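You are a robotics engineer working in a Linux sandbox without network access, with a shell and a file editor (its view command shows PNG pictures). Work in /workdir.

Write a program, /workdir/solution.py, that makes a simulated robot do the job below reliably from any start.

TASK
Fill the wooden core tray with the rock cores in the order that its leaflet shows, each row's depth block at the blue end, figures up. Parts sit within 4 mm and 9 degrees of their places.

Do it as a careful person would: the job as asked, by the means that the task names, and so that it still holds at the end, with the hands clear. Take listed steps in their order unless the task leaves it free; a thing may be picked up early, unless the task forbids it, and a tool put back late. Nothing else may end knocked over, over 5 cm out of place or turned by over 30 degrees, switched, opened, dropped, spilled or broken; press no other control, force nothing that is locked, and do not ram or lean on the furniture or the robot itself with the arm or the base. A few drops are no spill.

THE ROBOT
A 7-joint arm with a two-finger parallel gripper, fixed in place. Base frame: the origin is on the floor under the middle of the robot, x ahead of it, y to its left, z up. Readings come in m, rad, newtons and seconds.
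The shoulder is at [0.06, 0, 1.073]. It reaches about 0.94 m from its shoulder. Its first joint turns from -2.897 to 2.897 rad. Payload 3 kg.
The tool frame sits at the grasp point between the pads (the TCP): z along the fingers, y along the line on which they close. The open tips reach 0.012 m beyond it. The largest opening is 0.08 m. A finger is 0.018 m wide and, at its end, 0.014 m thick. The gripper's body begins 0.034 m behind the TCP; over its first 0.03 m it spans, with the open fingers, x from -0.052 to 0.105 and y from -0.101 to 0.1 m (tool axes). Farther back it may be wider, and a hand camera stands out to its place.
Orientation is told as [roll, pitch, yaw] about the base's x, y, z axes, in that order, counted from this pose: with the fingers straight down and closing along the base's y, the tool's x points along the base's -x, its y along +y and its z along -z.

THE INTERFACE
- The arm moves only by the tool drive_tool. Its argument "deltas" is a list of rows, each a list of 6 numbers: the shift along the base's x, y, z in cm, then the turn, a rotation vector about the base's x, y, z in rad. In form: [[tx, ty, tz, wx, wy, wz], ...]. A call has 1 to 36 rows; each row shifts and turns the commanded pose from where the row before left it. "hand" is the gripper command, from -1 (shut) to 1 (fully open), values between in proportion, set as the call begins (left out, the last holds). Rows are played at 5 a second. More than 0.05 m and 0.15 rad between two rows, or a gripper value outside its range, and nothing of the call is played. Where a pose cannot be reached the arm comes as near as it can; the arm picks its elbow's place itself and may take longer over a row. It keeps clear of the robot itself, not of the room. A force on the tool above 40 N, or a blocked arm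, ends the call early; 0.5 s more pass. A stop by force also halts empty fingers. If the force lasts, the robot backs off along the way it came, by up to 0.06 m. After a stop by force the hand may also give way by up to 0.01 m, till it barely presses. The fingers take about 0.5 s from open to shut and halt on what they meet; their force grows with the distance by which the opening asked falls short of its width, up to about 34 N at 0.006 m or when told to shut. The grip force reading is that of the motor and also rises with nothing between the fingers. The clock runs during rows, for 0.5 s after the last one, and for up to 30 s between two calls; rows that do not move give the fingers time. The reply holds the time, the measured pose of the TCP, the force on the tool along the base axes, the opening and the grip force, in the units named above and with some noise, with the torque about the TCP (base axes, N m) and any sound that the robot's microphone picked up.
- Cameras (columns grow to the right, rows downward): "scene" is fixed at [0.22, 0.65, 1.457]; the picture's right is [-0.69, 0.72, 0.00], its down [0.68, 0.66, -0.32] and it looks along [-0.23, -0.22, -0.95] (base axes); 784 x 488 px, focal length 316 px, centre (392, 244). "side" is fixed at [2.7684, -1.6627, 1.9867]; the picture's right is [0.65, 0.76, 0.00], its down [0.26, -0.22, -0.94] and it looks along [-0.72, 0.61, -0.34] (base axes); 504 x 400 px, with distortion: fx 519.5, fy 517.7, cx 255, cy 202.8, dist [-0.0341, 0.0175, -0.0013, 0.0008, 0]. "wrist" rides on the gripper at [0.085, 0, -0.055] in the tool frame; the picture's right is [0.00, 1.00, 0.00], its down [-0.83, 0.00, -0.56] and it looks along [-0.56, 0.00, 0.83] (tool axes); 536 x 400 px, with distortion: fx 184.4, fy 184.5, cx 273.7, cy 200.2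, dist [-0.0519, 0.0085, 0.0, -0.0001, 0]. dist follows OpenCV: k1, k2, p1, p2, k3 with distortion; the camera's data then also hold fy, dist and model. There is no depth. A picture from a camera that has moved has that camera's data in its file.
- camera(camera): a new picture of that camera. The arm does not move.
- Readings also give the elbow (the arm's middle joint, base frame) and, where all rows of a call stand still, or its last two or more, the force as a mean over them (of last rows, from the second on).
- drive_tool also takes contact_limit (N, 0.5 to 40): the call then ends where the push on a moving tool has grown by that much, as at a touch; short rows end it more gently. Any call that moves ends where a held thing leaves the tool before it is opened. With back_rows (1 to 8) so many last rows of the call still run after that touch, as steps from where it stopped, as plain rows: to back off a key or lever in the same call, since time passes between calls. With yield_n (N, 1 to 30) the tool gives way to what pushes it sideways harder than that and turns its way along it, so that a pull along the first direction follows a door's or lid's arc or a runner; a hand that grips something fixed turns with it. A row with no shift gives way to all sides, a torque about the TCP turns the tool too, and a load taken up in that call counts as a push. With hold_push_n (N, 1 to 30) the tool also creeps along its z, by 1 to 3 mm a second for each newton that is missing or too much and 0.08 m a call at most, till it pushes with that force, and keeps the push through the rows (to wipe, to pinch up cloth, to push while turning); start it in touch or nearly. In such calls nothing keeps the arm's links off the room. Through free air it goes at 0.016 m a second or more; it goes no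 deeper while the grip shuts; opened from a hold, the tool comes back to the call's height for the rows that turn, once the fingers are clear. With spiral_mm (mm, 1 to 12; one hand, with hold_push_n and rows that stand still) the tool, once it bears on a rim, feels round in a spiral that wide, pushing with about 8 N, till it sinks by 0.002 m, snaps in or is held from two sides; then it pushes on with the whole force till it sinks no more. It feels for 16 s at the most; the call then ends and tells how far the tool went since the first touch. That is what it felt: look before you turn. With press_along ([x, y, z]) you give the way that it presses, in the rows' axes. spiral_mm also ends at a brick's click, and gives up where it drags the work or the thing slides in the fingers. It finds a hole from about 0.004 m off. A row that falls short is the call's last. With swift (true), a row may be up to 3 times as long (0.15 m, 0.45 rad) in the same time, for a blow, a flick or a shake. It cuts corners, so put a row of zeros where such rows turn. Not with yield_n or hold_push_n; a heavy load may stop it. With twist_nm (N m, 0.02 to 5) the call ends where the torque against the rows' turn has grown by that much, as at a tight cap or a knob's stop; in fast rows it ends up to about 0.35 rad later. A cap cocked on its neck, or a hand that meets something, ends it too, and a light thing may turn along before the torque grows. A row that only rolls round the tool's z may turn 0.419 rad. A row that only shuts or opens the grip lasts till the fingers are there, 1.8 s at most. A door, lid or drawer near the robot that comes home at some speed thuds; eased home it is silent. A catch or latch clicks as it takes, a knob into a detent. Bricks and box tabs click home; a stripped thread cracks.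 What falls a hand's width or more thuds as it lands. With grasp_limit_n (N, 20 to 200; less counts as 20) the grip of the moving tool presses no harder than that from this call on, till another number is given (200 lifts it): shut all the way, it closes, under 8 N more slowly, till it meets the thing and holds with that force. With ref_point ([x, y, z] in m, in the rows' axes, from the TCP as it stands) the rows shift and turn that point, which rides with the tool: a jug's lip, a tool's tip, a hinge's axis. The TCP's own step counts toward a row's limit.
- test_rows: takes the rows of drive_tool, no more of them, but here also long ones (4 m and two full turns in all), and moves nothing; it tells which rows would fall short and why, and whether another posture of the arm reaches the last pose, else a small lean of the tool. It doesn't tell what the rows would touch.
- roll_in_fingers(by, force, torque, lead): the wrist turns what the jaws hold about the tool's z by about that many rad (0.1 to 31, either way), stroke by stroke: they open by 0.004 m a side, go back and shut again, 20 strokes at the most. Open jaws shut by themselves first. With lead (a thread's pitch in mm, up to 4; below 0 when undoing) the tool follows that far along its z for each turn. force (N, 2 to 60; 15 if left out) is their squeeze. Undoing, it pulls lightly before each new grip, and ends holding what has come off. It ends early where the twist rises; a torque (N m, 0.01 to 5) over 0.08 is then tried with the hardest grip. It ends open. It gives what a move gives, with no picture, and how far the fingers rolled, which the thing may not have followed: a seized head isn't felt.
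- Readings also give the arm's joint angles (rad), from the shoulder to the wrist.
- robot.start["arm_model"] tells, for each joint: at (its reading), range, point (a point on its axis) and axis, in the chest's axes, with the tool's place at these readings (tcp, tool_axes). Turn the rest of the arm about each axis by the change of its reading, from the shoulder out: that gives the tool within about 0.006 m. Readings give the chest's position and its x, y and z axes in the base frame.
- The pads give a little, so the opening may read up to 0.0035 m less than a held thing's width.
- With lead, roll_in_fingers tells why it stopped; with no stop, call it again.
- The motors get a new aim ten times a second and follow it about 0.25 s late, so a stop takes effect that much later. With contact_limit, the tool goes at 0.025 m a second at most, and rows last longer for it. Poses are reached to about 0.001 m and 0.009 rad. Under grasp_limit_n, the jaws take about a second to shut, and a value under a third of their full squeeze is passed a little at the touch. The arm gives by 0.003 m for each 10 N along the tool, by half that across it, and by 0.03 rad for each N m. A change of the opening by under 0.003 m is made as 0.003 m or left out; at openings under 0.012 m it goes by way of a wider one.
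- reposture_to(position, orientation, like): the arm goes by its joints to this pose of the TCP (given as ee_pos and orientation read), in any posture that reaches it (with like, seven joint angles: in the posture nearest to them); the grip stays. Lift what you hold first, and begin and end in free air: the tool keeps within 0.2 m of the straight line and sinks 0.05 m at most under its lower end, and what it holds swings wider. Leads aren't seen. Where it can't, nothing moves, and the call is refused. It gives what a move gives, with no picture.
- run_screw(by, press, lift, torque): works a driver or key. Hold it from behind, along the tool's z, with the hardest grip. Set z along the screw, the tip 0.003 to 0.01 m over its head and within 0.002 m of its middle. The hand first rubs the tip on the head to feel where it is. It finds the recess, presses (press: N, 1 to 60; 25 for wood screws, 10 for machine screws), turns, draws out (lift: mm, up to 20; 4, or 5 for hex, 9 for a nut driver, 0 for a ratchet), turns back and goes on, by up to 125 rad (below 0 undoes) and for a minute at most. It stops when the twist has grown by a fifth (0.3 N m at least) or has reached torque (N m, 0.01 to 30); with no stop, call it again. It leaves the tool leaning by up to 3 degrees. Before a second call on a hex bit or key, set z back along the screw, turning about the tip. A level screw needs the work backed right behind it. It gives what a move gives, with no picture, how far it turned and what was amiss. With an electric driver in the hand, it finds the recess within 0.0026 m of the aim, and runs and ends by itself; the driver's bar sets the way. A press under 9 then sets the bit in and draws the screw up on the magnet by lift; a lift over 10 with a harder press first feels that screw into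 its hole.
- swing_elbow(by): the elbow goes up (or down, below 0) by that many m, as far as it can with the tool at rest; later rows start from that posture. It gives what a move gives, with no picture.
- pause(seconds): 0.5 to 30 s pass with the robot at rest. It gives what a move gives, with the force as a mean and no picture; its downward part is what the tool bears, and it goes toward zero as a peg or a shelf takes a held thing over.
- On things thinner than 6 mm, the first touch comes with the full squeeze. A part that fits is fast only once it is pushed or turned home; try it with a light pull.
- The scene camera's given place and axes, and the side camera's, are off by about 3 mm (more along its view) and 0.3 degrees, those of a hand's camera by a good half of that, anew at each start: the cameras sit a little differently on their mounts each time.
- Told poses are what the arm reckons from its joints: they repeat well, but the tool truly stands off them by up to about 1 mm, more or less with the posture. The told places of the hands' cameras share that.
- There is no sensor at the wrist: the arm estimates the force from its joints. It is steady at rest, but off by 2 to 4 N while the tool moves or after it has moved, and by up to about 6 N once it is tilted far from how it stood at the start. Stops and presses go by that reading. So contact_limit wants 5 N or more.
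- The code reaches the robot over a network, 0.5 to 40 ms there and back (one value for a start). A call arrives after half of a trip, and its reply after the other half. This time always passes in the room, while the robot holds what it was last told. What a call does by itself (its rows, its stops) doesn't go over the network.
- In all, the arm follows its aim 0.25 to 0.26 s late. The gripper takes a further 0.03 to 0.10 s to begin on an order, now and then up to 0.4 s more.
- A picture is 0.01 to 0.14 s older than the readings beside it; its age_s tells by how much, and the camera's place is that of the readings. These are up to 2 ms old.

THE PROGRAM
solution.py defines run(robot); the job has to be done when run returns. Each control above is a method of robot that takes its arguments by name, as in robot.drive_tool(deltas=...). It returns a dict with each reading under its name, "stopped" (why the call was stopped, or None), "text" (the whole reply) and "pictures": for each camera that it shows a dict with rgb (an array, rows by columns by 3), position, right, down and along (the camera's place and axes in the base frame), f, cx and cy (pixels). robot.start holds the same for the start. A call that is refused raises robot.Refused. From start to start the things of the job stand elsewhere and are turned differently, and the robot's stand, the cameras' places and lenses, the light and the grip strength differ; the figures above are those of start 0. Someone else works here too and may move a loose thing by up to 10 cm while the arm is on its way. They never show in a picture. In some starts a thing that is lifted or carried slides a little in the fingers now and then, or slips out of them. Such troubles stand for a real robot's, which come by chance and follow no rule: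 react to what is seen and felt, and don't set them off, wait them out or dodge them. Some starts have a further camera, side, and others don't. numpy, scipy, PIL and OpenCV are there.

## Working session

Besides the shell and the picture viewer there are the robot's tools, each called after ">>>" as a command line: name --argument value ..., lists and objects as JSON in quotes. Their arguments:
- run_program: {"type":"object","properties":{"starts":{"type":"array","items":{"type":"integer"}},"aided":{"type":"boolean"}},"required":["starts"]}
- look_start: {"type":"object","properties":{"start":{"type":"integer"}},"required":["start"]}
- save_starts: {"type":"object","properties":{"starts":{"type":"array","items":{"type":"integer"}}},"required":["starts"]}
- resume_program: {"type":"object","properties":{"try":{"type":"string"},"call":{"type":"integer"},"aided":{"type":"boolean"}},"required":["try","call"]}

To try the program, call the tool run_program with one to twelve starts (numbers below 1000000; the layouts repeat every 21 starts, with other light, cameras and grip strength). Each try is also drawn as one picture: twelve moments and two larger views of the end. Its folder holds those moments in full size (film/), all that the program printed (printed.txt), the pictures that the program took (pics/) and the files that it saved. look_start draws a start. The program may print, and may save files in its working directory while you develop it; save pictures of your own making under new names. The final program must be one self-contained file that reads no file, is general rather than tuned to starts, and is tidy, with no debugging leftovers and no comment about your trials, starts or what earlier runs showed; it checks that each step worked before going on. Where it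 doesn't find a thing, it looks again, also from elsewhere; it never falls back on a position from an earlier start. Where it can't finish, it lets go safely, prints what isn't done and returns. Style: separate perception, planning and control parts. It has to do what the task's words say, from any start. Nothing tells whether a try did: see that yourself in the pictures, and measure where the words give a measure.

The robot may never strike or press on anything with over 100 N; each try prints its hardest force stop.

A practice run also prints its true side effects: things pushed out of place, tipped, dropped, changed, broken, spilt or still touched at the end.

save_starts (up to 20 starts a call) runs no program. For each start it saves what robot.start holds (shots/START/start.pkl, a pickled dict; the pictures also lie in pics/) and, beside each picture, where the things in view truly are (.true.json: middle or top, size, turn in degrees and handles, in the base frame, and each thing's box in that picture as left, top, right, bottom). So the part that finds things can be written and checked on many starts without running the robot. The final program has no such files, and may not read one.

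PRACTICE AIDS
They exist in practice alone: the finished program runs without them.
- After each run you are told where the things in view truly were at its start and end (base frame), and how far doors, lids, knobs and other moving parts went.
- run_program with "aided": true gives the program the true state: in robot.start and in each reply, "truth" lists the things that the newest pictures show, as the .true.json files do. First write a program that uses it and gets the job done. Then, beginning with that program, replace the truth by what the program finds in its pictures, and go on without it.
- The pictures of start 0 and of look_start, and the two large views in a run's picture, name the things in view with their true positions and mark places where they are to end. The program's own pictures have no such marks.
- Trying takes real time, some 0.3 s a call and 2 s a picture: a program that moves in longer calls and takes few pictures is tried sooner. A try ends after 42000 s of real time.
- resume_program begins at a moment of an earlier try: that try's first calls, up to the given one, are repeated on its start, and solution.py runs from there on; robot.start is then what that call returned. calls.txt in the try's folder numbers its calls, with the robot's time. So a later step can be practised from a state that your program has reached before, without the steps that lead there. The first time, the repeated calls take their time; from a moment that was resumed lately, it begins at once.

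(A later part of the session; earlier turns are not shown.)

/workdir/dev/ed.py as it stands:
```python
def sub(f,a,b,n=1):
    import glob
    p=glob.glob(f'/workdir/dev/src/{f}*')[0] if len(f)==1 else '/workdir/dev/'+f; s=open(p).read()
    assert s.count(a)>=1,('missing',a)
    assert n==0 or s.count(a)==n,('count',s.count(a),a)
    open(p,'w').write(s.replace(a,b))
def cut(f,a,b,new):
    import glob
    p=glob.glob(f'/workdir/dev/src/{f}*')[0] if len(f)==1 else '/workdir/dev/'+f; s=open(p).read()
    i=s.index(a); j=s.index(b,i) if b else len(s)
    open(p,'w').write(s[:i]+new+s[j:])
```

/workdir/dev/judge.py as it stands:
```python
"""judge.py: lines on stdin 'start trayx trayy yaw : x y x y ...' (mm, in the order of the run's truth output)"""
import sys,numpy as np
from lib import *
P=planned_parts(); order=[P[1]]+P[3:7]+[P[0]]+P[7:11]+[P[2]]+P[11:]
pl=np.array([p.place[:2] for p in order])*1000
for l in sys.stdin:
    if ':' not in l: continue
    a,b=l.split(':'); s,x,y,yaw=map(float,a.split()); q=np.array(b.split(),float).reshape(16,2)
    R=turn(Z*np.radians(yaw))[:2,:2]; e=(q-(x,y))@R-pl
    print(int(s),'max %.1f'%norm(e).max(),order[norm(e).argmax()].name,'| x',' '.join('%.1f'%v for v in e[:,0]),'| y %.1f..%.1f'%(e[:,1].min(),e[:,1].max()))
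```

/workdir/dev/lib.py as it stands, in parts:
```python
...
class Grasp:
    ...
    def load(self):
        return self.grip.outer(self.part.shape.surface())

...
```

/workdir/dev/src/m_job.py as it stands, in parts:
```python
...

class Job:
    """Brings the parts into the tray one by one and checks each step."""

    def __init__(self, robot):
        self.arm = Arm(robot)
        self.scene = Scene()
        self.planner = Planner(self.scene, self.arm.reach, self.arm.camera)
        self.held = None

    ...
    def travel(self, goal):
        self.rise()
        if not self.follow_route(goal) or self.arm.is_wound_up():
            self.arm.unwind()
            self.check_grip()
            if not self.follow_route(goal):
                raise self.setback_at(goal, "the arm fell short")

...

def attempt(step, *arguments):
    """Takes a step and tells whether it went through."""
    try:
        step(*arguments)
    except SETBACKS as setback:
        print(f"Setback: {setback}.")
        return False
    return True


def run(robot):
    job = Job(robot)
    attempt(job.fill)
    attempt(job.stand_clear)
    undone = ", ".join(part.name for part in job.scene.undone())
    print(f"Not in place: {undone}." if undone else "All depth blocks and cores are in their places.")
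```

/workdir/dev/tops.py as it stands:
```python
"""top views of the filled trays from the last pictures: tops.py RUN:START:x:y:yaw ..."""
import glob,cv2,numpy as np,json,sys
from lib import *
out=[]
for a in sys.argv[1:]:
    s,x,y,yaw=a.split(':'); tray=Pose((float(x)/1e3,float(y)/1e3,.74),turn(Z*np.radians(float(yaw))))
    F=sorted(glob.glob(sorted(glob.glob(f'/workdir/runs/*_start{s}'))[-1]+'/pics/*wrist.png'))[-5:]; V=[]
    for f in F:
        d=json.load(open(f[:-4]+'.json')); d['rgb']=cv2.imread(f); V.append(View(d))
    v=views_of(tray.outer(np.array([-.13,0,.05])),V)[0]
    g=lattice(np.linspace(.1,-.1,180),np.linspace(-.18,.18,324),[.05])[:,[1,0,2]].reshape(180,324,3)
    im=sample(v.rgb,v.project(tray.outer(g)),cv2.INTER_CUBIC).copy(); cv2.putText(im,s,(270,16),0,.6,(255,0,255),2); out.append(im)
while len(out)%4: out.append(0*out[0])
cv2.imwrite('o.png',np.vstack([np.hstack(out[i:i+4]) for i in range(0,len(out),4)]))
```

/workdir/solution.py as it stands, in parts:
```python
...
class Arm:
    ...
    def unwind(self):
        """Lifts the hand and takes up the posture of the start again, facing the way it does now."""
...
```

```bash
cd /workdir/dev; python3 judge.py <<'E'
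119 484.4 -343 -135 : 621 -284 580 -326 532 -374 494 -412 445 -461 583 -244 559 -269 507 -321 454 -373 408 -419 544 -205 511 -236 473 -276 444 -304 403 -346 359 -392
120 413.7 413.7 -45 : 355 551 395 511 445 461 483 423 533 373 315 511 340 487 392 435 443 384 492 338 276 473 307 441 345 402 375 373 415 333 462 289
121 413.7 413.7 -45 : 354 552 396 511 444 463 483 424 532 375 315 512 339 488 393 437 443 385 490 337 276 472 307 441 346 403 375 374 417 333 460 286
122 413.7 343 -45 : 355 482 397 443 444 393 484 356 532 306 317 443 342 420 392 366 442 315 490 268 277 404 307 371 346 332 375 303 416 262 462 219
123 585 -50 -90 : 640 90 642 31 643 -38 642 -92 641 -162 585 89 586 55 585 -18 587 -92 585 -157 531 91 529 45 530 -10 529 -51 529 -108 530 -171
124 685 50 -90 : 741 188 741 131 741 63 740 8 740 -61 686 189 685 154 685 81 685 7 685 -58 629 189 629 146 629 90 629 48 629 -8 630 -73
125 413.7 413.7 -45 : 355 551 396 512 445 461 482 424 534 374 315 511 340 488 391 436 443 385 489 338 276 473 307 441 346 402 375 374 416 333 462 290
E
python3 endtray.py 029_start122 029_start123; grep -n -v "drive_tool\|camera" ../runs/029_start122/calls.txt; grep -l UNWOUND ../runs/*/dbg.txt; grep -c reposture ../runs/02[5-9]*/calls.txt | grep -v ":0"
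```

```text
119 max 2.0 68 mm basalt core | x 1.0 1.5 0.3 -0.2 -1.0 -0.4 -0.4 -0.5 0.0 -0.6 -0.2 0.7 0.4 -0.7 0.5 0.7 | y -1.9..1.0
120 max 1.9 40 mm basalt core | x 0.7 -0.9 0.7 0.3 0.8 0.7 0.7 0.6 -0.9 0.6 0.3 0.4 -0.6 -0.3 -1.2 -0.2 | y -1.9..1.8
121 max 2.6 52 mm gneiss core | x -0.7 -0.2 -1.4 -0.4 -1.3 0.0 -0.7 -0.1 -1.7 -0.1 1.0 0.4 -0.6 -1.0 0.3 0.5 | y -2.6..1.8
122 max 4.2 65 mm sandstone core | x -0.5 -1.4 -1.9 -1.6 -2.5 0.2 -0.5 -0.6 -2.9 -1.3 -0.2 -0.1 -0.4 -0.8 -0.2 -0.7 | y -0.6..3.9
123 max 3.0 40 mm sandstone core | x -0.7 0.2 0.0 -0.2 -0.3 0.3 -0.3 -1.0 -0.7 -1.3 -1.4 0.1 -0.3 -0.7 -1.1 -1.6 | y -1.0..3.0
124 max 1.7 red depth block | x 1.3 0.2 -1.0 -0.2 -1.3 0.3 0.7 0.0 0.3 -0.3 0.6 -0.9 -0.3 0.3 -1.1 0.4 | y -1.0..1.0
125 max 2.2 95 mm sandstone core | x 0.7 -0.9 0.7 -1.2 0.8 0.7 0.0 -0.8 -1.7 -1.6 0.3 0.4 0.1 -1.0 -0.5 -0.9 | y -1.1..2.0
029_start122 start [414.  344.4] -44.97 end [414.9 345.6] -44.77 fit 0.96 0.93
029_start123 start [585.2 -49.5] -90.12 end [584.9 -49.6] -90.10 fit 0.90 0.92
394:394 700.6 s reposture_to
../runs/014_start2/dbg.txt
../runs/015_start31/dbg.txt
../runs/015_start36/dbg.txt
../runs/015_start40/dbg.txt
../runs/016_start38/dbg.txt
../runs/019_start70/dbg.txt
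../runs/019_start75/dbg.txt
../runs/019_start76/dbg.txt
../runs/027_start117/calls.txt:1
../runs/029_start122/calls.txt:1
```

View /workdir/runs/029_start122/film.png

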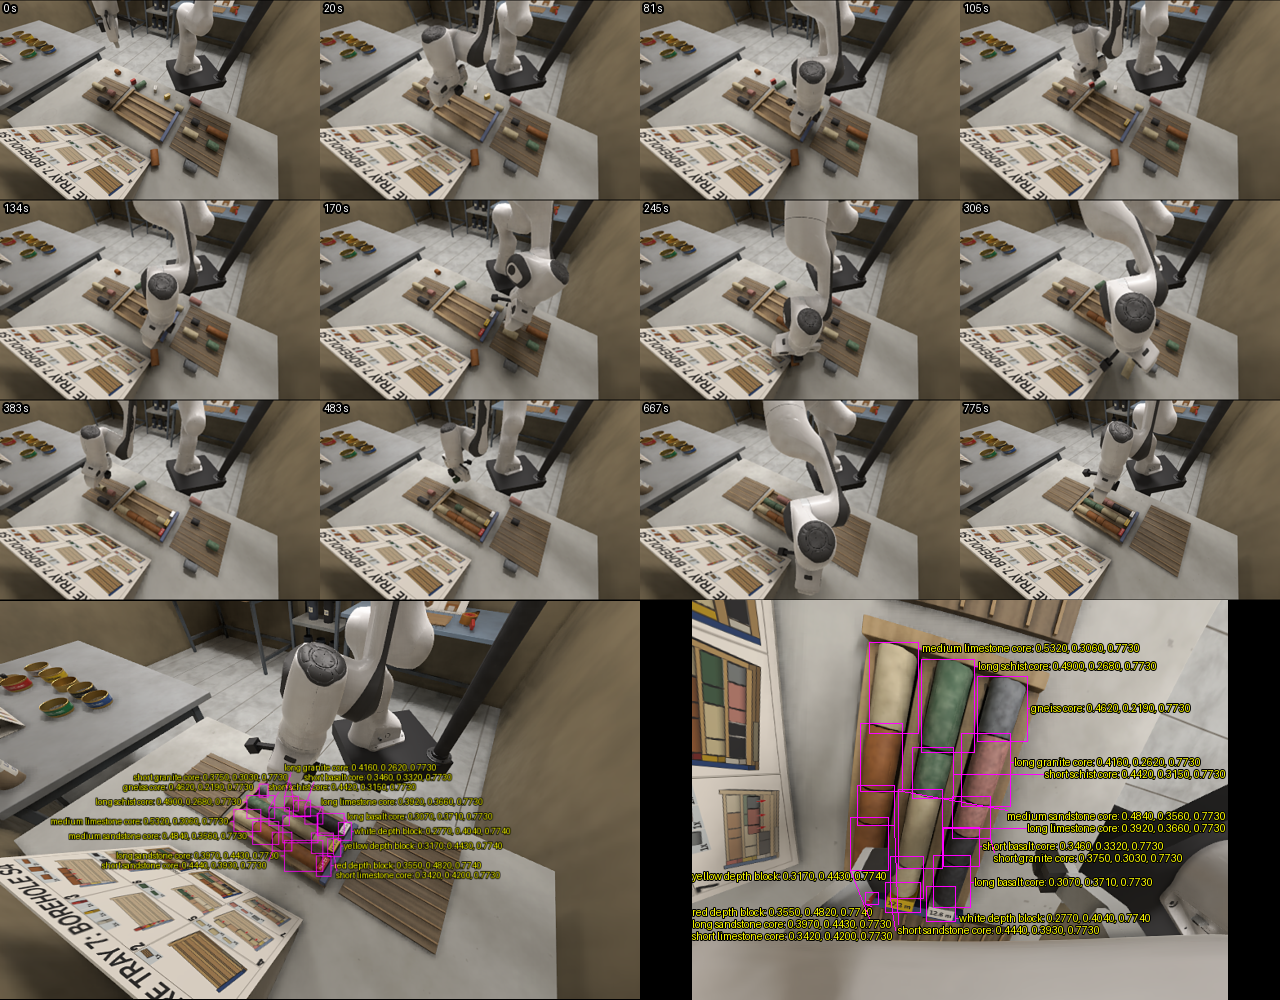

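```bash
cd /workdir/dev; awk 'NR>50 && NR<400 {printf "%s", ($4=="camera"? "c"$1" " : sprintf("%.1f,",$2-t)); t=$2} NR<=50{t=$2}' ../runs/029_start122/calls.txt | cut -c1-1700; echo; grep -h -B2 UNWOUND ../runs/01[69]*/dbg.txt | grep -v confirm | cut -c1-110; python3 - <<'E'
import pickle,glob
for f in sorted(glob.glob('/workdir/runs/01[569]_*/log.pkl')):
    if 'UNWOUND' not in open(f[:-7]+'dbg.txt').read() or 'start36' in f: continue
    L=pickle.load(open(f,'rb'))
    for i,(n,kw,d) in enumerate(L):
        if n=='reposture_to': print(f[14:25],i,L[i-2][2]['joint angles'],L[i-1][2]['joint angles'])
E
```

```text
3.1,1.5,2.3,1.6,1.8,c56 4.2,c58 3.2,c60 3.6,c62 1.7,c64 1.5,3.1,1.5,2.3,6.0,c70 1.1,2.5,1.5,1.3,1.5,1.6,c77 3.0,c79 1.9,c81 1.5,3.3,1.5,2.3,3.8,c87 1.1,2.3,1.5,1.4,1.5,1.5,c94 2.5,c96 1.6,c98 1.6,3.1,1.5,2.1,5.2,c104 1.0,2.6,1.5,1.3,1.5,1.5,c111 4.0,c113 1.7,c115 1.6,3.5,1.5,2.3,6.7,c121 1.2,2.3,1.5,1.1,1.5,1.5,c128 4.8,c130 5.1,c132 3.4,4.2,1.5,2.1,3.9,c138 1.2,2.5,1.5,1.1,1.5,1.7,c145 3.0,c147 2.0,c149 2.2,3.1,1.5,2.1,5.7,c155 2.6,c157 3.0,c159 3.0,2.5,4.6,c163 4.3,1.3,1.9,1.4,c168 1.6,c170 1.5,c172 3.1,c174 2.4,c176 2.4,c178 7.8,c180 2.9,c182 1.7,3.5,1.5,2.3,5.7,c188 1.2,1.7,2.1,1.3,1.5,1.5,c195 3.4,c197 2.1,c199 1.8,4.1,1.5,2.1,2.5,c205 1.2,2.7,1.5,1.3,1.5,1.5,c212 4.2,c214 1.8,c216 1.5,3.1,1.5,2.1,5.3,1.1,c223 1.6,c225 1.6,c227 8.4,c229 5.5,c231 5.3,2.7,1.5,1.9,1.6,c237 1.0,2.6,1.7,1.3,1.5,1.5,c244 3.2,c246 1.5,c248 1.6,3.1,1.5,2.1,6.2,c254 1.1,2.3,1.5,1.1,1.5,1.5,c261 5.2,c263 1.5,c265 1.7,3.5,1.5,2.3,4.1,c271 1.2,1.7,2.1,1.1,1.5,1.5,c278 2.2,c280 1.8,c282 1.5,3.1,1.5,2.1,5.8,c288 1.1,2.3,1.5,1.1,1.5,1.5,c295 2.3,c297 1.6,c299 1.6,3.1,1.5,2.1,3.7,c305 1.2,2.5,1.5,1.1,1.5,1.5,c312 3.5,c314 1.7,c316 1.6,3.1,1.5,2.1,4.3,c322 1.1,2.3,1.5,1.3,1.6,1.5,c329 2.8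,c331 1.7,c333 1.6,3.5,1.5,2.3,4.9,c339 1.1,2.5,1.6,1.6,1.5,1.5,c346 3.6,c348 1.9,c350 2.3,3.5,1.7,2.3,6.9,c356 2.8,c358 3.0,2.2,5.7,c362 4.3,1.1,1.9,1.1,c367 2.8,c369 2.1,c371 2.6,c373 1.6,c375 1.5,c377 4.0,c379 1.9,c381 1.8,3.5,1.5,2.3,5.9,c387 2.8,c389 3.0,2.3,5.6,2.5,4.6,5.2,1.1,c397 1.6,c399 

[548] review 3 missing ['lime96']
[554] refit_tray 0.8899999856948853 [0.423, 0.3472, 0.7398] -47.4033
[567] UNWOUND [1.662, 0.099, 0.058, 2.183, -0.01, 0.864, 1.531]
--
[652] review 3 missing ['lime48']
[658] refit_tray 0.8748999834060669 [0.4231, 0.3472, 0.7399] -47.3891
[671] UNWOUND [1.562, 0.101, 0.161, 2.185, -0.024, 0.857, 1.548]
--
[198] SEAT schi48 [-1.2, 0.3, 0.0] 0.1 deg
[203] UNWOUND [-0.176, -0.314, -0.04, 2.367, -0.007, 1.091, 0.934]
--
[159] SEAT lime72 [-0.4, -0.8, 0.0] 0.0 deg
[161]   short None [-0.2, -0.3, -68.7]
[162] UNWOUND [1.023, -0.365, -0.515, 2.63, -0.236, 0.846, -0.213]
--
[147] review 11 missing ['sand40']
[153] refit_tray 0.8507000207901001 [0.3428, 0.4134, 0.7389] -44.8865
[156] UNWOUND [-0.122, -0.571, 0.031, 2.623, 0.016, 1.091, 0.426]
--
[172] review 11 missing ['sand40']
[172] SETBACK the 40 mm sandstone core is nowhere to be seen
[179] UNWOUND [0.735, -0.569, 0.051, 2.621, 0.026, 1.089, 0.415]
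--
[543] review 11 missing ['sand40']
[543] SETBACK the 40 mm sandstone core is nowhere to be seen
[548] UNWOUND [-0.344, -0.569, 0.024, 2.621, 0.012, 1.089, 0.426]
--
[596] review 11 missing ['whit', 'sand40']
[596] SETBACK the white depth block is nowhere to be seen
[601] UNWOUND [-0.353, -0.565, 0.031, 2.618, 0.017, 1.094, 0.424]
--
[713] review 11 missing ['sand40']
[713] SETBACK the 40 mm sandstone core is nowhere to be seen
[718] UNWOUND [0.408, -0.572, 0.04, 2.625, 0.026, 1.087, 0.414]
--
[826] review 11 missing ['sand40']
[826] SETBACK the 40 mm sandstone core is nowhere to be seen
[831] UNWOUND [0.412, -0.571, 0.037, 2.623, 0.024, 1.087, 0.422]
015_start31 94 [2.855, -1.607, -1.578, 1.96, -1.738, 1.745, -0.749] [2.745, -1.382, -1.414, 2.087, -1.456, 1.784, -0.714]
015_start40 428 [-2.723, -0.171, 2.862, 2.588, 0.588, 0.056, -3.644] [-2.363, 0.347, 2.337, 2.663, -0.499, 0.426, -2.827]
015_start40 729 [-2.859, -1.293, 1.607, 1.709, 1.326, 1.557, 0.616] [-2.707, -1.162, 1.389, 1.822, 1.154, 1.691, 0.59]
015_start40 845 [-2.862, -1.412, 1.623, 1.344, 1.115, 1.632, -1.314] [-2.667, -1.274, 1.449, 1.573, 0.976, 1.735, -1.424]
016_start38 567 [-0.415, -0.208, 2.178, 2.459, 0.096, 0.298, -2.738] [-0.363, 0.356, 2.131, 2.419, -0.663, 0.745, -2.231]
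016_start38 671 [-0.405, -0.211, 2.169, 2.459, 0.115, 0.298, -2.756] [-0.347, 0.367, 2.115, 2.421, -0.677, 0.749, -2.224]
019_start70 203 [2.063, 0.056, -2.236, 2.948, 0.44, 0.393, -2.806] [2.215, 0.646, -2.398, 2.896, 0.623, 1.014, -2.939]
019_start75 162 [2.592, 0.377, -1.871, 2.89, 0.81, 0.51, -2.267] [2.766, 0.607, -2.087, 2.878, 0.798, 0.77, -2.271]
019_start76 156 [-2.044, 0.836, 1.81, 2.754, -1.044, 0.984, -1.665] [-2.162, 0.998, 2.171, 2.649, -0.796, 1.314, -1.74]
019_start76 179 [-0.794, -0.927, 1.89, 2.45, 0.527, 0.833, -1.403] [-0.436, -0.511, 1.417, 2.496, -0.045, 1.005, -1.114]
019_start76 548 [-2.491, 0.66, 2.004, 2.855, -0.878, 0.813, -2.061] [-2.524, 0.967, 2.272, 2.721, -0.726, 1.264, -2.072]
019_start76 601 [-2.468, 0.698, 1.974, 2.85, -0.915, 0.843, -2.049] [-2.51, 0.984, 2.262, 2.717, -0.738, 1.276, -2.075]
019_start76 718 [-1.749, 0.138, 2.149, 2.763, -0.255, 0.469, -0.14] [-1.948, 0.56, 2.388, 2.684, -0.466, 0.942, 0.035]
019_start76 831 [-1.719, 0.143, 2.114, 2.763, -0.271, 0.464, -0.127] [-1.953, 0.562, 2.389, 2.688, -0.466, 0.935, 0.037]
```

```bash
cd /workdir/dev; python3 - <<'E'
from ed import *
sub('m','            self.arm.unwind()\n','            attempt(self.arm.unwind)\n')
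s=open('src/m_job.py').read()
i=s.index('def attempt('); j=s.index('def run(')
body=s[i:j]; s=s[:i]+s[j:]
s=s.replace('class Job:',body+'class Job:',1)
open('src/m_job.py','w').write(s)
E
./build.sh final; cp ../solution.py final_030.py; diff final_029.py final_030.py; cd ..; python3 -B -c "import solution"
```

```text
1614a1615,1624
> def attempt(step, *arguments):
>     """Takes a step and tells whether it went through."""
>     try:
>         step(*arguments)
>     except SETBACKS as setback:
>         print(f"Setback: {setback}.")
>         return False
>     return True
> 
> 
1657c1667
<             self.arm.unwind()
---
>             attempt(self.arm.unwind)
1955,1964d1964
< 
< 
< def attempt(step, *arguments):
<     """Takes a step and tells whether it went through."""
<     try:
<         step(*arguments)
<     except SETBACKS as setback:
<         print(f"Setback: {setback}.")
<         return False
<     return True
```

>>> run_program --starts '[200,201,202,203,204,205,206]'

```text
start 200: the program ran to its end; ended at 813 s after 438 calls; force stops 0; side effects: none; picture: runs/030_start200/film.png
truly, at the start (base frame, m): red depth block middle [0.385, 0.019, 0.759], turned -143.0 degrees; long sandstone core middle [0.495, 0.47, 0.766], turned -90.0 degrees; short sandstone core middle [0.415, -0.246, 0.758], turned 100.0 degrees; medium sandstone core middle [0.635, 0.36, 0.766], turned -90.0 degrees; medium limestone core middle [0.565, 0.36, 0.766], turned -90.0 degrees; yellow depth block middle [0.353, 0.198, 0.759], turned -22.0 degrees; short limestone core middle [0.425, 0.36, 0.766], turned -90.0 degrees; long limestone core middle [0.571, -0.286, 0.766], turned -103.0 degrees; short schist core middle [0.598,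 0.572, 0.758], turned -148.0 degrees; long schist core middle [0.536, -0.126, 0.766], turned 77.0 degrees; white depth block middle [0.413, 0.173, 0.759], turned -76.0 degrees; long basalt core middle [0.663, -0.195, 0.766], turned -103.0 degrees; short basalt core middle [0.495, 0.36, 0.766], turned -90.0 degrees; short granite core middle [0.595, -0.179, 0.766], turned -103.0 degrees; long granite core middle [0.425, 0.47, 0.766], turned -90.0 degrees; gneiss core middle [0.744, 0.485, 0.758], turned 106.0 degrees
truly, at the end (base frame, m): red depth block middle [0.641, 0.239, 0.774], turned 180.0 degrees; long sandstone core middle [0.641, 0.182, 0.773], turned -90.0 degrees; short sandstone core middle [0.641, 0.113, 0.773], turned 90.0 degrees; medium sandstone core middle [0.642, 0.058, 0.773], turned -90.0 degrees; medium limestone core middle [0.642, -0.012, 0.773], turned -90.0 degrees; yellow depth block middle [0.586, 0.239, 0.774], turned 0.0 degrees; short limestone core middle [0.585, 0.205, 0.773], turned -90.0 degrees; long limestone core middle [0.585, 0.132, 0.773], turned -90.0 degrees; short schist core middle [0.586, 0.058, 0.773], turned -90.0 degrees; long schist core middle [0.585, -0.008, 0.773], turned 90.0 degrees; white depth block middle [0.529, 0.239, 0.774], turned -2.0 degrees; long basalt core middle [0.53, 0.195, 0.773], turned -90.0 degrees; short basalt core middle [0.529, 0.139, 0.773], turned -90.0 degrees; short granite core middle [0.529, 0.099, 0.773], turned -90.0 degrees; long granite core middle [0.529, 0.041, 0.773], turned -90.0 degrees; gneiss core middle [0.53, -0.022, 0.773], turned 90.0 degrees
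Setback: the yellow depth block left the fingers.
Setback: the white depth block left the fingers.
Setback: the 48 mm limestone core left the fingers.
All depth blocks and cores are in their places.

start 201: the program ran to its end; ended at 574 s after 315 calls; force stops 0; side effects: none; picture: runs/030_start201/film.png
truly, at the start (base frame, m): red depth block middle [0.395, -0.149, 0.759], turned 131.0 degrees; long sandstone core middle [0.416, 0.349, 0.766], turned -92.0 degrees; short sandstone core middle [0.371, -0.44, 0.758], turned -68.0 degrees; medium sandstone core middle [0.618, 0.284, 0.762], turned -4.0 degrees; medium limestone core middle [0.483, 0.237, 0.766], turned -92.0 degrees; yellow depth block middle [0.324, 0.022, 0.759], turned 75.0 degrees; short limestone core middle [0.39, 0.107, 0.758], turned 128.0 degrees; long limestone core middle [0.525, -0.564, 0.758], turned 179.0 degrees; short schist core middle [0.486, 0.347, 0.766], turned -92.0 degrees; long schist core middle [0.463, -0.327, 0.766], turned -91.0 degrees; white depth block middle [0.378, -0.086, 0.759], turned -117.0 degrees; long basalt core middle [0.603, -0.329, 0.766], turned -91.0 degrees; short basalt core middle [0.411, 0.199, 0.766], turned -92.0 degrees; short granite core middle [0.533, -0.328, 0.766], turned -91.0 degrees; long granite core middle [0.346, 0.351, 0.766], turned -92.0 degrees; gneiss core middle [0.556, 0.345, 0.766], turned -92.0 degrees
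truly, at the end (base frame, m): red depth block middle [0.589, 0.089, 0.774], turned 180.0 degrees; long sandstone core middle [0.591, 0.032, 0.773], turned -90.0 degrees; short sandstone core middle [0.591, -0.037, 0.773], turned 90.0 degrees; medium sandstone core middle [0.591, -0.09, 0.773], turned -90.0 degrees; medium limestone core middle [0.591, -0.162, 0.773], turned -90.0 degrees; yellow depth block middle [0.536, 0.089, 0.774], turned 1.0 degrees; short limestone core middle [0.535, 0.054, 0.773], turned 90.0 degrees; long limestone core middle [0.535, -0.018, 0.773], turned -90.0 degrees; short schist core middle [0.536, -0.092, 0.773], turned -90.0 degrees; long schist core middle [0.535, -0.158, 0.773], turned -90.0 degrees; white depth block middle [0.479, 0.088, 0.774], turned 0.0 degrees; long basalt core middle [0.479, 0.045, 0.773], turned -90.0 degrees; short basalt core middle [0.479, -0.011, 0.773], turned -90.0 degrees; short granite core middle [0.479, -0.052, 0.773], turned -90.0 degrees; long granite core middle [0.48, -0.109, 0.773], turned -90.0 degrees; gneiss core middle [0.479, -0.172, 0.773], turned -91.0 degrees
All depth blocks and cores are in their places.

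start 202: the program ran to its end; ended at 565 s after 312 calls; force stops 0; side effects: none; picture: runs/030_start202/film.png
truly, at the start (base frame, m): red depth block middle [0.29, 0.262, 0.759], turned -139.0 degrees; long sandstone core middle [0.056, 0.731, 0.766], turned -55.0 degrees; short sandstone core middle [0.437, 0.039, 0.758], turned 171.0 degrees; medium sandstone core middle [0.234, 0.721, 0.766], turned -55.0 degrees; medium limestone core middle [0.177, 0.681, 0.766], turned -55.0 degrees; yellow depth block middle [0.239, 0.319, 0.759], turned -14.0 degrees; short limestone core middle [0.031, 0.546, 0.762], turned -132.0 degrees; long limestone core middle [0.612, 0.136, 0.766], turned -68.0 degrees; short schist core middle [0.114, 0.771, 0.766], turned -55.0 degrees; long schist core middle [0.369, 0.165, 0.758], turned -91.0 degrees; white depth block middle [0.341, 0.212, 0.759], turned 84.0 degrees; long basalt core middle [0.635, 0.265, 0.766], turned -68.0 degrees; short basalt core middle [0.083, 0.387, 0.758], turned -169.0 degrees; short granite core middle [0.57, 0.238, 0.766], turned -68.0 degrees; long granite core middle [-0.001, 0.691, 0.766], turned -55.0 degrees; gneiss core middle [0.171, 0.812, 0.766], turned -55.0 degrees
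truly, at the end (base frame, m): red depth block middle [0.283, 0.55, 0.774], turned -135.0 degrees; long sandstone core middle [0.325, 0.511, 0.773], turned -45.0 degrees; short sandstone core middle [0.374, 0.461, 0.773], turned -45.0 degrees; medium sandstone core middle [0.412, 0.424, 0.773], turned -43.0 degrees; medium limestone core middle [0.462, 0.374, 0.773], turned -46.0 degrees; yellow depth block middle [0.244, 0.513, 0.774], turned 47.0 degrees; short limestone core middle [0.268, 0.488, 0.773], turned 135.0 degrees; long limestone core middle [0.321, 0.436, 0.773], turned -45.0 degrees; short schist core middle [0.374, 0.384, 0.773], turned -45.0 degrees; long schist core middle [0.419, 0.338, 0.773], turned -45.0 degrees; white depth block middle [0.206, 0.473, 0.774], turned -134.0 degrees; long basalt core middle [0.236, 0.441, 0.773], turned -45.0 degrees; short basalt core middle [0.275, 0.403, 0.773], turned 135.0 degrees; short granite core middle [0.304, 0.373, 0.773], turned -45.0 degrees; long granite core middle [0.345, 0.333, 0.773], turned -45.0 degrees; gneiss core middle [0.389, 0.286, 0.773], turned -45.0 degrees
All depth blocks and cores are in their places.

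start 203: the program ran to its end; ended at 555 s after 319 calls; force stops 0; side effects: none; picture: runs/030_start203/film.png
truly, at the start (base frame, m): red depth block middle [0.332, -0.236, 0.759], turned -156.0 degrees; long sandstone core middle [0.719, -0.029, 0.766], turned -138.0 degrees; short sandstone core middle [0.128, -0.376, 0.758], turned 118.0 degrees; medium sandstone core middle [0.732, -0.207, 0.766], turned -138.0 degrees; medium limestone core middle [0.685, -0.155, 0.766], turned -138.0 degrees; yellow depth block middle [0.405, -0.112, 0.759], turned -112.0 degrees; short limestone core middle [0.464, -0.049, 0.758], turned 52.0 degrees; long limestone core middle [0.151, -0.592, 0.766], turned -134.0 degrees; short schist core middle [0.766, -0.081, 0.766], turned -138.0 degrees; long schist core middle [0.212, -0.341, 0.758], turned 144.0 degrees; white depth block middle [0.423, -0.206, 0.759], turned -174.0 degrees; long basalt core middle [0.278, -0.561, 0.766], turned -134.0 degrees; short basalt core middle [0.638, -0.104, 0.766], turned -138.0 degrees; short granite core middle [0.228, -0.512, 0.766], turned -134.0 degrees; long granite core middle [0.728, 0.219, 0.758], turned -1.0 degrees; gneiss core middle [0.857, -0.173, 0.762], turned -71.0 degrees
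truly, at the end (base frame, m): red depth block middle [0.622, -0.284, 0.774], turned 137.0 degrees; long sandstone core middle [0.581, -0.325, 0.773], turned -135.0 degrees; short sandstone core middle [0.532, -0.374, 0.773], turned -135.0 degrees; medium sandstone core middle [0.495, -0.412, 0.773], turned -135.0 degrees; medium limestone core middle [0.445, -0.461, 0.773], turned -135.0 degrees; yellow depth block middle [0.583, -0.244, 0.774], turned -45.0 degrees; short limestone core middle [0.558, -0.269, 0.773], turned 45.0 degrees; long limestone core middle [0.507, -0.321, 0.773], turned -135.0 degrees; short schist core middle [0.455, -0.373, 0.773], turned -135.0 degrees; long schist core middle [0.408, -0.419, 0.773], turned -135.0 degrees; white depth block middle [0.544, -0.205, 0.774], turned 136.0 degrees; long basalt core middle [0.511, -0.236, 0.773], turned -135.0 degrees; short basalt core middle [0.472, -0.276, 0.773], turned -135.0 degrees; short granite core middle [0.443, -0.304, 0.773], turned -135.0 degrees; long granite core middle [0.403, -0.344, 0.773], turned 45.0 degrees; gneiss core middle [0.36, -0.392, 0.773], turned -135.0 degrees
All depth blocks and cores are in their places.

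start 204: the program ran to its end; ended at 619 s after 334 calls; force stops 0; side effects: none; picture: runs/030_start204/film.png
truly, at the start (base frame, m): red depth block middle [0.399, 0.257, 0.759], turned 141.0 degrees; long sandstone core middle [0.074, 0.674, 0.766], turned -51.0 degrees; short sandstone core middle [0.438, 0.087, 0.758], turned 172.0 degrees; medium sandstone core middle [0.252, 0.677, 0.766], turned -51.0 degrees; medium limestone core middle [0.198, 0.633, 0.766], turned -51.0 degrees; yellow depth block middle [0.173, 0.463, 0.759], turned -165.0 degrees; short limestone core middle [0.194, 0.364, 0.758], turned 117.0 degrees; long limestone core middle [0.73, 0.14, 0.766], turned -18.0 degrees; short schist core middle [0.129, 0.719, 0.766], turned -51.0 degrees; long schist core middle [0.513, -0.006, 0.758], turned 149.0 degrees; white depth block middle [0.243, 0.407, 0.759], turned 112.0 degrees; long basalt core middle [0.646, 0.24, 0.766], turned -18.0 degrees; short basalt core middle [0.144, 0.589, 0.766], turned -51.0 degrees; short granite core middle [0.625, 0.174, 0.766], turned -18.0 degrees; long granite core middle [-0.062, 0.573, 0.758], turned 119.0 degrees; gneiss core middle [0.294, 0.847, 0.758], turned -43.0 degrees
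truly, at the end (base frame, m): red depth block middle [0.355, 0.552, 0.774], turned -135.0 degrees; long sandstone core middle [0.395, 0.512, 0.773], turned -46.0 degrees; short sandstone core middle [0.443, 0.462, 0.773], turned -46.0 degrees; medium sandstone core middle [0.483, 0.423, 0.773], turned -45.0 degrees; medium limestone core middle [0.532, 0.374, 0.773], turned -45.0 degrees; yellow depth block middle [0.315, 0.512, 0.774], turned -136.0 degrees; short limestone core middle [0.34, 0.488, 0.773], turned 135.0 degrees; long limestone core middle [0.392, 0.435, 0.773], turned -45.0 degrees; short schist core middle [0.444, 0.384, 0.773], turned -45.0 degrees; long schist core middle [0.492, 0.339, 0.773], turned 135.0 degrees; white depth block middle [0.275, 0.474, 0.774], turned 46.0 degrees; long basalt core middle [0.307, 0.441, 0.773], turned -45.0 degrees; short basalt core middle [0.346, 0.402, 0.773], turned -46.0 degrees; short granite core middle [0.375, 0.374, 0.773], turned -46.0 degrees; long granite core middle [0.415, 0.333, 0.773], turned 134.0 degrees; gneiss core middle [0.46, 0.289, 0.773], turned 135.0 degrees
All depth blocks and cores are in their places.

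start 205: the program ran to its end; ended at 607 s after 345 calls; force stops 0; side effects: none; picture: runs/030_start205/film.png
truly, at the start (base frame, m): red depth block middle [0.315, 0.258, 0.759], turned 136.0 degrees; long sandstone core middle [0.088, 0.612, 0.766], turned -45.0 degrees; short sandstone core middle [0.477, 0.056, 0.758], turned -35.0 degrees; medium sandstone core middle [0.409, 0.67, 0.758], turned -42.0 degrees; medium limestone core middle [0.216, 0.583, 0.766], turned -45.0 degrees; yellow depth block middle [0.193, 0.372, 0.759], turned 12.0 degrees; short limestone core middle [0.045, 0.477, 0.758], turned -30.0 degrees; long limestone core middle [0.878, 0.08, 0.758], turned -130.0 degrees; short schist core middle [0.093, 0.775, 0.758], turned 49.0 degrees; long schist core middle [0.565, 0.146, 0.766], turned -26.0 degrees; white depth block middle [0.242, 0.409, 0.759], turned -74.0 degrees; long basalt core middle [0.626, 0.272, 0.766], turned -26.0 degrees; short basalt core middle [0.166, 0.534, 0.766], turned -45.0 degrees; short granite core middle [0.595, 0.209, 0.766], turned -26.0 degrees; long granite core middle [0.039, 0.562, 0.766], turned -45.0 degrees; gneiss core middle [0.315, 0.754, 0.758], turned 106.0 degrees
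truly, at the end (base frame, m): red depth block middle [0.354, 0.551, 0.774], turned -133.0 degrees; long sandstone core middle [0.395, 0.51, 0.773], turned -45.0 degrees; short sandstone core middle [0.444, 0.462, 0.773], turned -45.0 degrees; medium sandstone core middle [0.483, 0.423, 0.773], turned -45.0 degrees; medium limestone core middle [0.532, 0.375, 0.773], turned -45.0 degrees; yellow depth block middle [0.316, 0.512, 0.774], turned 45.0 degrees; short limestone core middle [0.339, 0.488, 0.773], turned -46.0 degrees; long limestone core middle [0.393, 0.438, 0.773], turned -45.0 degrees; short schist core middle [0.443, 0.384, 0.773], turned -45.0 degrees; long schist core middle [0.491, 0.338, 0.773], turned -45.0 degrees; white depth block middle [0.275, 0.472, 0.774], turned 45.0 degrees; long basalt core middle [0.307, 0.44, 0.773], turned -45.0 degrees; short basalt core middle [0.347, 0.402, 0.773], turned -45.0 degrees; short granite core middle [0.375, 0.373, 0.773], turned -44.0 degrees; long granite core middle [0.417, 0.333, 0.773], turned -45.0 degrees; gneiss core middle [0.46, 0.286, 0.773], turned 135.0 degrees
Setback: the 72 mm limestone core left the fingers.
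Setback: the 80 mm schist core left the fingers.
All depth blocks and cores are in their places.

start 206: the program ran to its end; ended at 724 s after 411 calls; force stops 0; side effects: none; picture: runs/030_start206/film.png
truly, at the start (base frame, m): red depth block middle [0.459, 0.08, 0.759], turned 27.0 degrees; long sandstone core middle [0.088, 0.541, 0.766], turned -45.0 degrees; short sandstone core middle [0.566, -0.052, 0.758], turned 123.0 degrees; medium sandstone core middle [0.409, 0.576, 0.758], turned 84.0 degrees; medium limestone core middle [0.216, 0.513, 0.766], turned -45.0 degrees; yellow depth block middle [0.264, 0.262, 0.759], turned -163.0 degrees; short limestone core middle [0.217, 0.356, 0.758], turned -46.0 degrees; long limestone core middle [0.685, 0.08, 0.766], turned -42.0 degrees; short schist core middle [0.138, 0.59, 0.766], turned -45.0 degrees; long schist core middle [0.415, 0.123, 0.758], turned -149.0 degrees; white depth block middle [0.323, 0.186, 0.759], turned -109.0 degrees; long basalt core middle [0.65, 0.206, 0.766], turned -42.0 degrees; short basalt core middle [0.166, 0.463, 0.766], turned -45.0 degrees; short granite core middle [0.603, 0.154, 0.766], turned -42.0 degrees; long granite core middle [0.105, 0.335, 0.758], turned 129.0 degrees; gneiss core middle [0.268, 0.643, 0.758], turned -40.0 degrees
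truly, at the end (base frame, m): red depth block middle [0.355, 0.48, 0.774], turned 45.0 degrees; long sandstone core middle [0.395, 0.44, 0.773], turned -45.0 degrees; short sandstone core middle [0.444, 0.391, 0.773], turned 133.0 degrees; medium sandstone core middle [0.483, 0.353, 0.773], turned 135.0 degrees; medium limestone core middle [0.532, 0.303, 0.773], turned -45.0 degrees; yellow depth block middle [0.316, 0.442, 0.774], turned -136.0 degrees; short limestone core middle [0.341, 0.419, 0.773], turned -45.0 degrees; long limestone core middle [0.391, 0.366, 0.773], turned -45.0 degrees; short schist core middle [0.443, 0.313, 0.773], turned -45.0 degrees; long schist core middle [0.489, 0.267, 0.773], turned -45.0 degrees; white depth block middle [0.276, 0.403, 0.774], turned -138.0 degrees; long basalt core middle [0.307, 0.371, 0.773], turned -45.0 degrees; short basalt core middle [0.346, 0.332, 0.773], turned -45.0 degrees; short granite core middle [0.376, 0.305, 0.773], turned -45.0 degrees; long granite core middle [0.415, 0.262, 0.773], turned 135.0 degrees; gneiss core middle [0.46, 0.217, 0.773], turned -45.0 degrees
Setback: the white depth block left the fingers.
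Setback: the 40 mm sandstone core left the fingers.
Setback: the 40 mm granite core left the fingers.
All depth blocks and cores are in their places.
```

```bash
cd /workdir/dev && cmp final_030.py ../solution.py && echo same && wc ../solution.py && cat judge.py && python3 judge.py <<'E'
200 585 100 -90 : 641 239 641 182 641 113 642 58 642 -12 586 239 585 205 585 132 586 58 585 -8 529 239 530 195 529 139 529 99 529 41 530 -22
201 535 -50 -90 : 589 89 591 32 591 -37 591 -90 591 -162 536 89 535 54 535 -18 536 -92 535 -158 479 88 479 45 479 -11 479 -52 480 -109 479 -172
202 343 413.7 -45 : 283 550 325 511 374 461 412 424 462 374 244 513 268 488 321 436 374 384 419 338 206 473 236 441 275 403 304 373 345 333 389 286
203 484.4 -343 -135 : 622 -284 581 -325 532 -374 495 -412 445 -461 583 -244 558 -269 507 -321 455 -373 408 -419 544 -205 511 -236 472 -276 443 -304 403 -344 360 -392
204 413.7 413.7 -45 : 355 552 395 512 443 462 483 423 532 374 315 512 340 488 392 435 444 384 492 339 275 474 307 441 346 402 375 374 415 333 460 289
205 413.7 413.7 -45 : 354 551 395 510 444 462 483 423 532 375 316 512 339 488 393 438 443 384 491 338 275 472 307 440 347 402 375 373 417 333 460 286
206 413.7 343 -45 : 355 480 395 440 444 391 483 353 532 303 316 442 341 419 391 366 443 313 489 267 276 403 307 371 346 332 376 305 415 262 460 217
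E
```

```text
same
 1972 11342 96933 ../solution.py
"""judge.py: lines on stdin 'start trayx trayy yaw : x y x y ...' (mm, in the order of the run's truth output)"""
import sys,numpy as np
from lib import *
P=planned_parts(); order=[P[1]]+P[3:7]+[P[0]]+P[7:11]+[P[2]]+P[11:]
pl=np.array([p.place[:2] for p in order])*1000
for l in sys.stdin:
    if ':' not in l: continue
    a,b=l.split(':'); s,x,y,yaw=map(float,a.split()); q=np.array(b.split(),float).reshape(16,2)
    R=turn(Z*np.radians(yaw))[:2,:2]; e=(q-(x,y))@R-pl
    print(int(s),'max %.1f'%norm(e).max(),order[norm(e).argmax()].name,'| x',' '.join('%.1f'%v for v in e[:,0]),'| y %.1f..%.1f'%(e[:,1].min(),e[:,1].max()))
200 max 2.0 72 mm limestone core | x 0.3 -0.8 -1.0 -0.2 -0.3 0.3 -0.3 -1.0 -0.7 -0.3 0.6 0.1 0.7 -0.7 -0.1 -0.6 | y -1.0..2.0
201 max 2.4 65 mm sandstone core | x 0.3 -0.8 -1.0 -2.2 -0.3 0.3 0.7 -1.0 -0.7 -0.3 1.6 0.1 0.7 0.3 -0.1 -0.6 | y -1.0..1.0
202 max 2.8 52 mm gneiss core | x 0.5 -0.4 0.5 -0.7 -0.1 -0.9 -0.9 -0.3 0.3 -1.1 0.8 0.2 -0.8 -0.5 -0.7 0.3 | y -2.8..1.1
203 max 2.0 72 mm granite core | x 0.3 0.1 0.3 -0.9 -1.0 -0.4 0.3 -0.5 -0.7 -0.6 -0.2 0.7 1.1 -0.0 -0.9 0.0 | y -1.9..1.7
204 max 2.5 80 mm schist core | x 0.0 -1.6 -1.4 0.3 -0.6 0.0 0.0 0.6 -0.2 -0.1 -1.1 0.4 0.1 -1.0 -1.2 -1.7 | y -1.1..2.5
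205 max 2.7 96 mm limestone core | x 0.0 -0.2 -0.7 0.3 -1.3 0.7 -0.7 -0.8 -0.9 -0.1 0.3 1.1 0.8 -0.3 0.3 0.5 | y -2.6..2.5
206 max 2.4 48 mm limestone core | x 1.0 -0.6 -0.5 -0.2 -0.4 0.2 -0.5 -1.3 -0.7 -1.3 -0.2 -0.1 -0.4 -1.5 -0.9 -0.7 | y -1.4..2.3
```

```bash
cd /workdir/dev && python3 tops.py 200:585:100:-90 201:535:-50:-90 202:343:413.7:-45 203:484.4:-343:-135 204:413.7:413.7:-45 205:413.7:413.7:-45 206:413.7:343:-45; ls -la o.png
```

```text
-rw-r--r-- 1 agent agent 490976 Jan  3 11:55 o.png
```

View /workdir/dev/o.png

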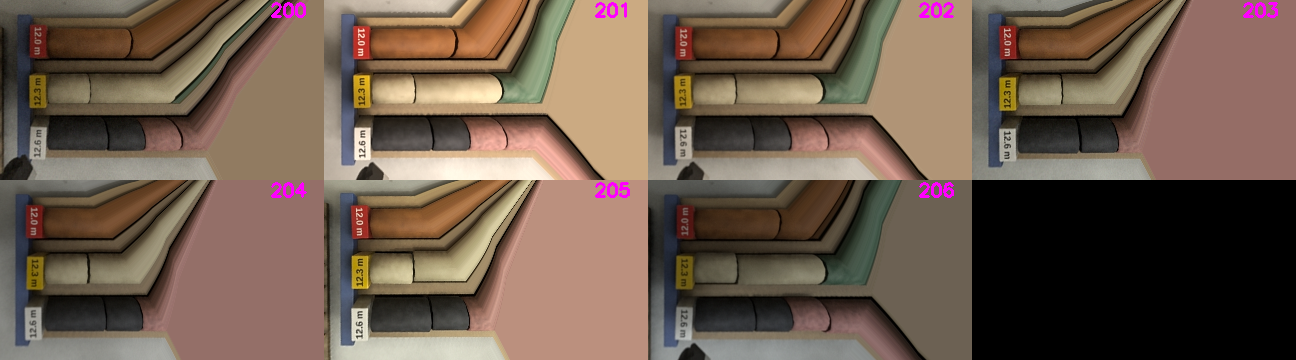

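```bash
cd /workdir/dev; grep -n -i -E "figure|half turn|180" ../solution.py | head -60
```

```text
21:BLOCK_HALF = np.array([0.009, 0.018, 0.019])  # the figures are on its +z face
632:        figures = cv2.morphologyEx(light, cv2.MORPH_BLACKHAT, np.ones((5, 5)))
633:        figures = cv2.blur(figures * cv2.erode(cv2.blur(white, (7, 7)), np.ones((5, 5))), (7, 7))
634:        view.set_likeness("white block", np.clip((bright - 0.06) / 0.12, 0, 1) * np.clip(0.5 + figures / 0.08, 0, 1))
735:    figures = np.mean([view.likeness("white block", view.project(top)) for view in views])
736:    return support ** np.interp(figures, (0.6, 0.9), (1.8, 1.1))  # the table is white, too, but has no figures
1761:        """Measures a part and its neighbours, and finds out on which face a block has its figures."""
```

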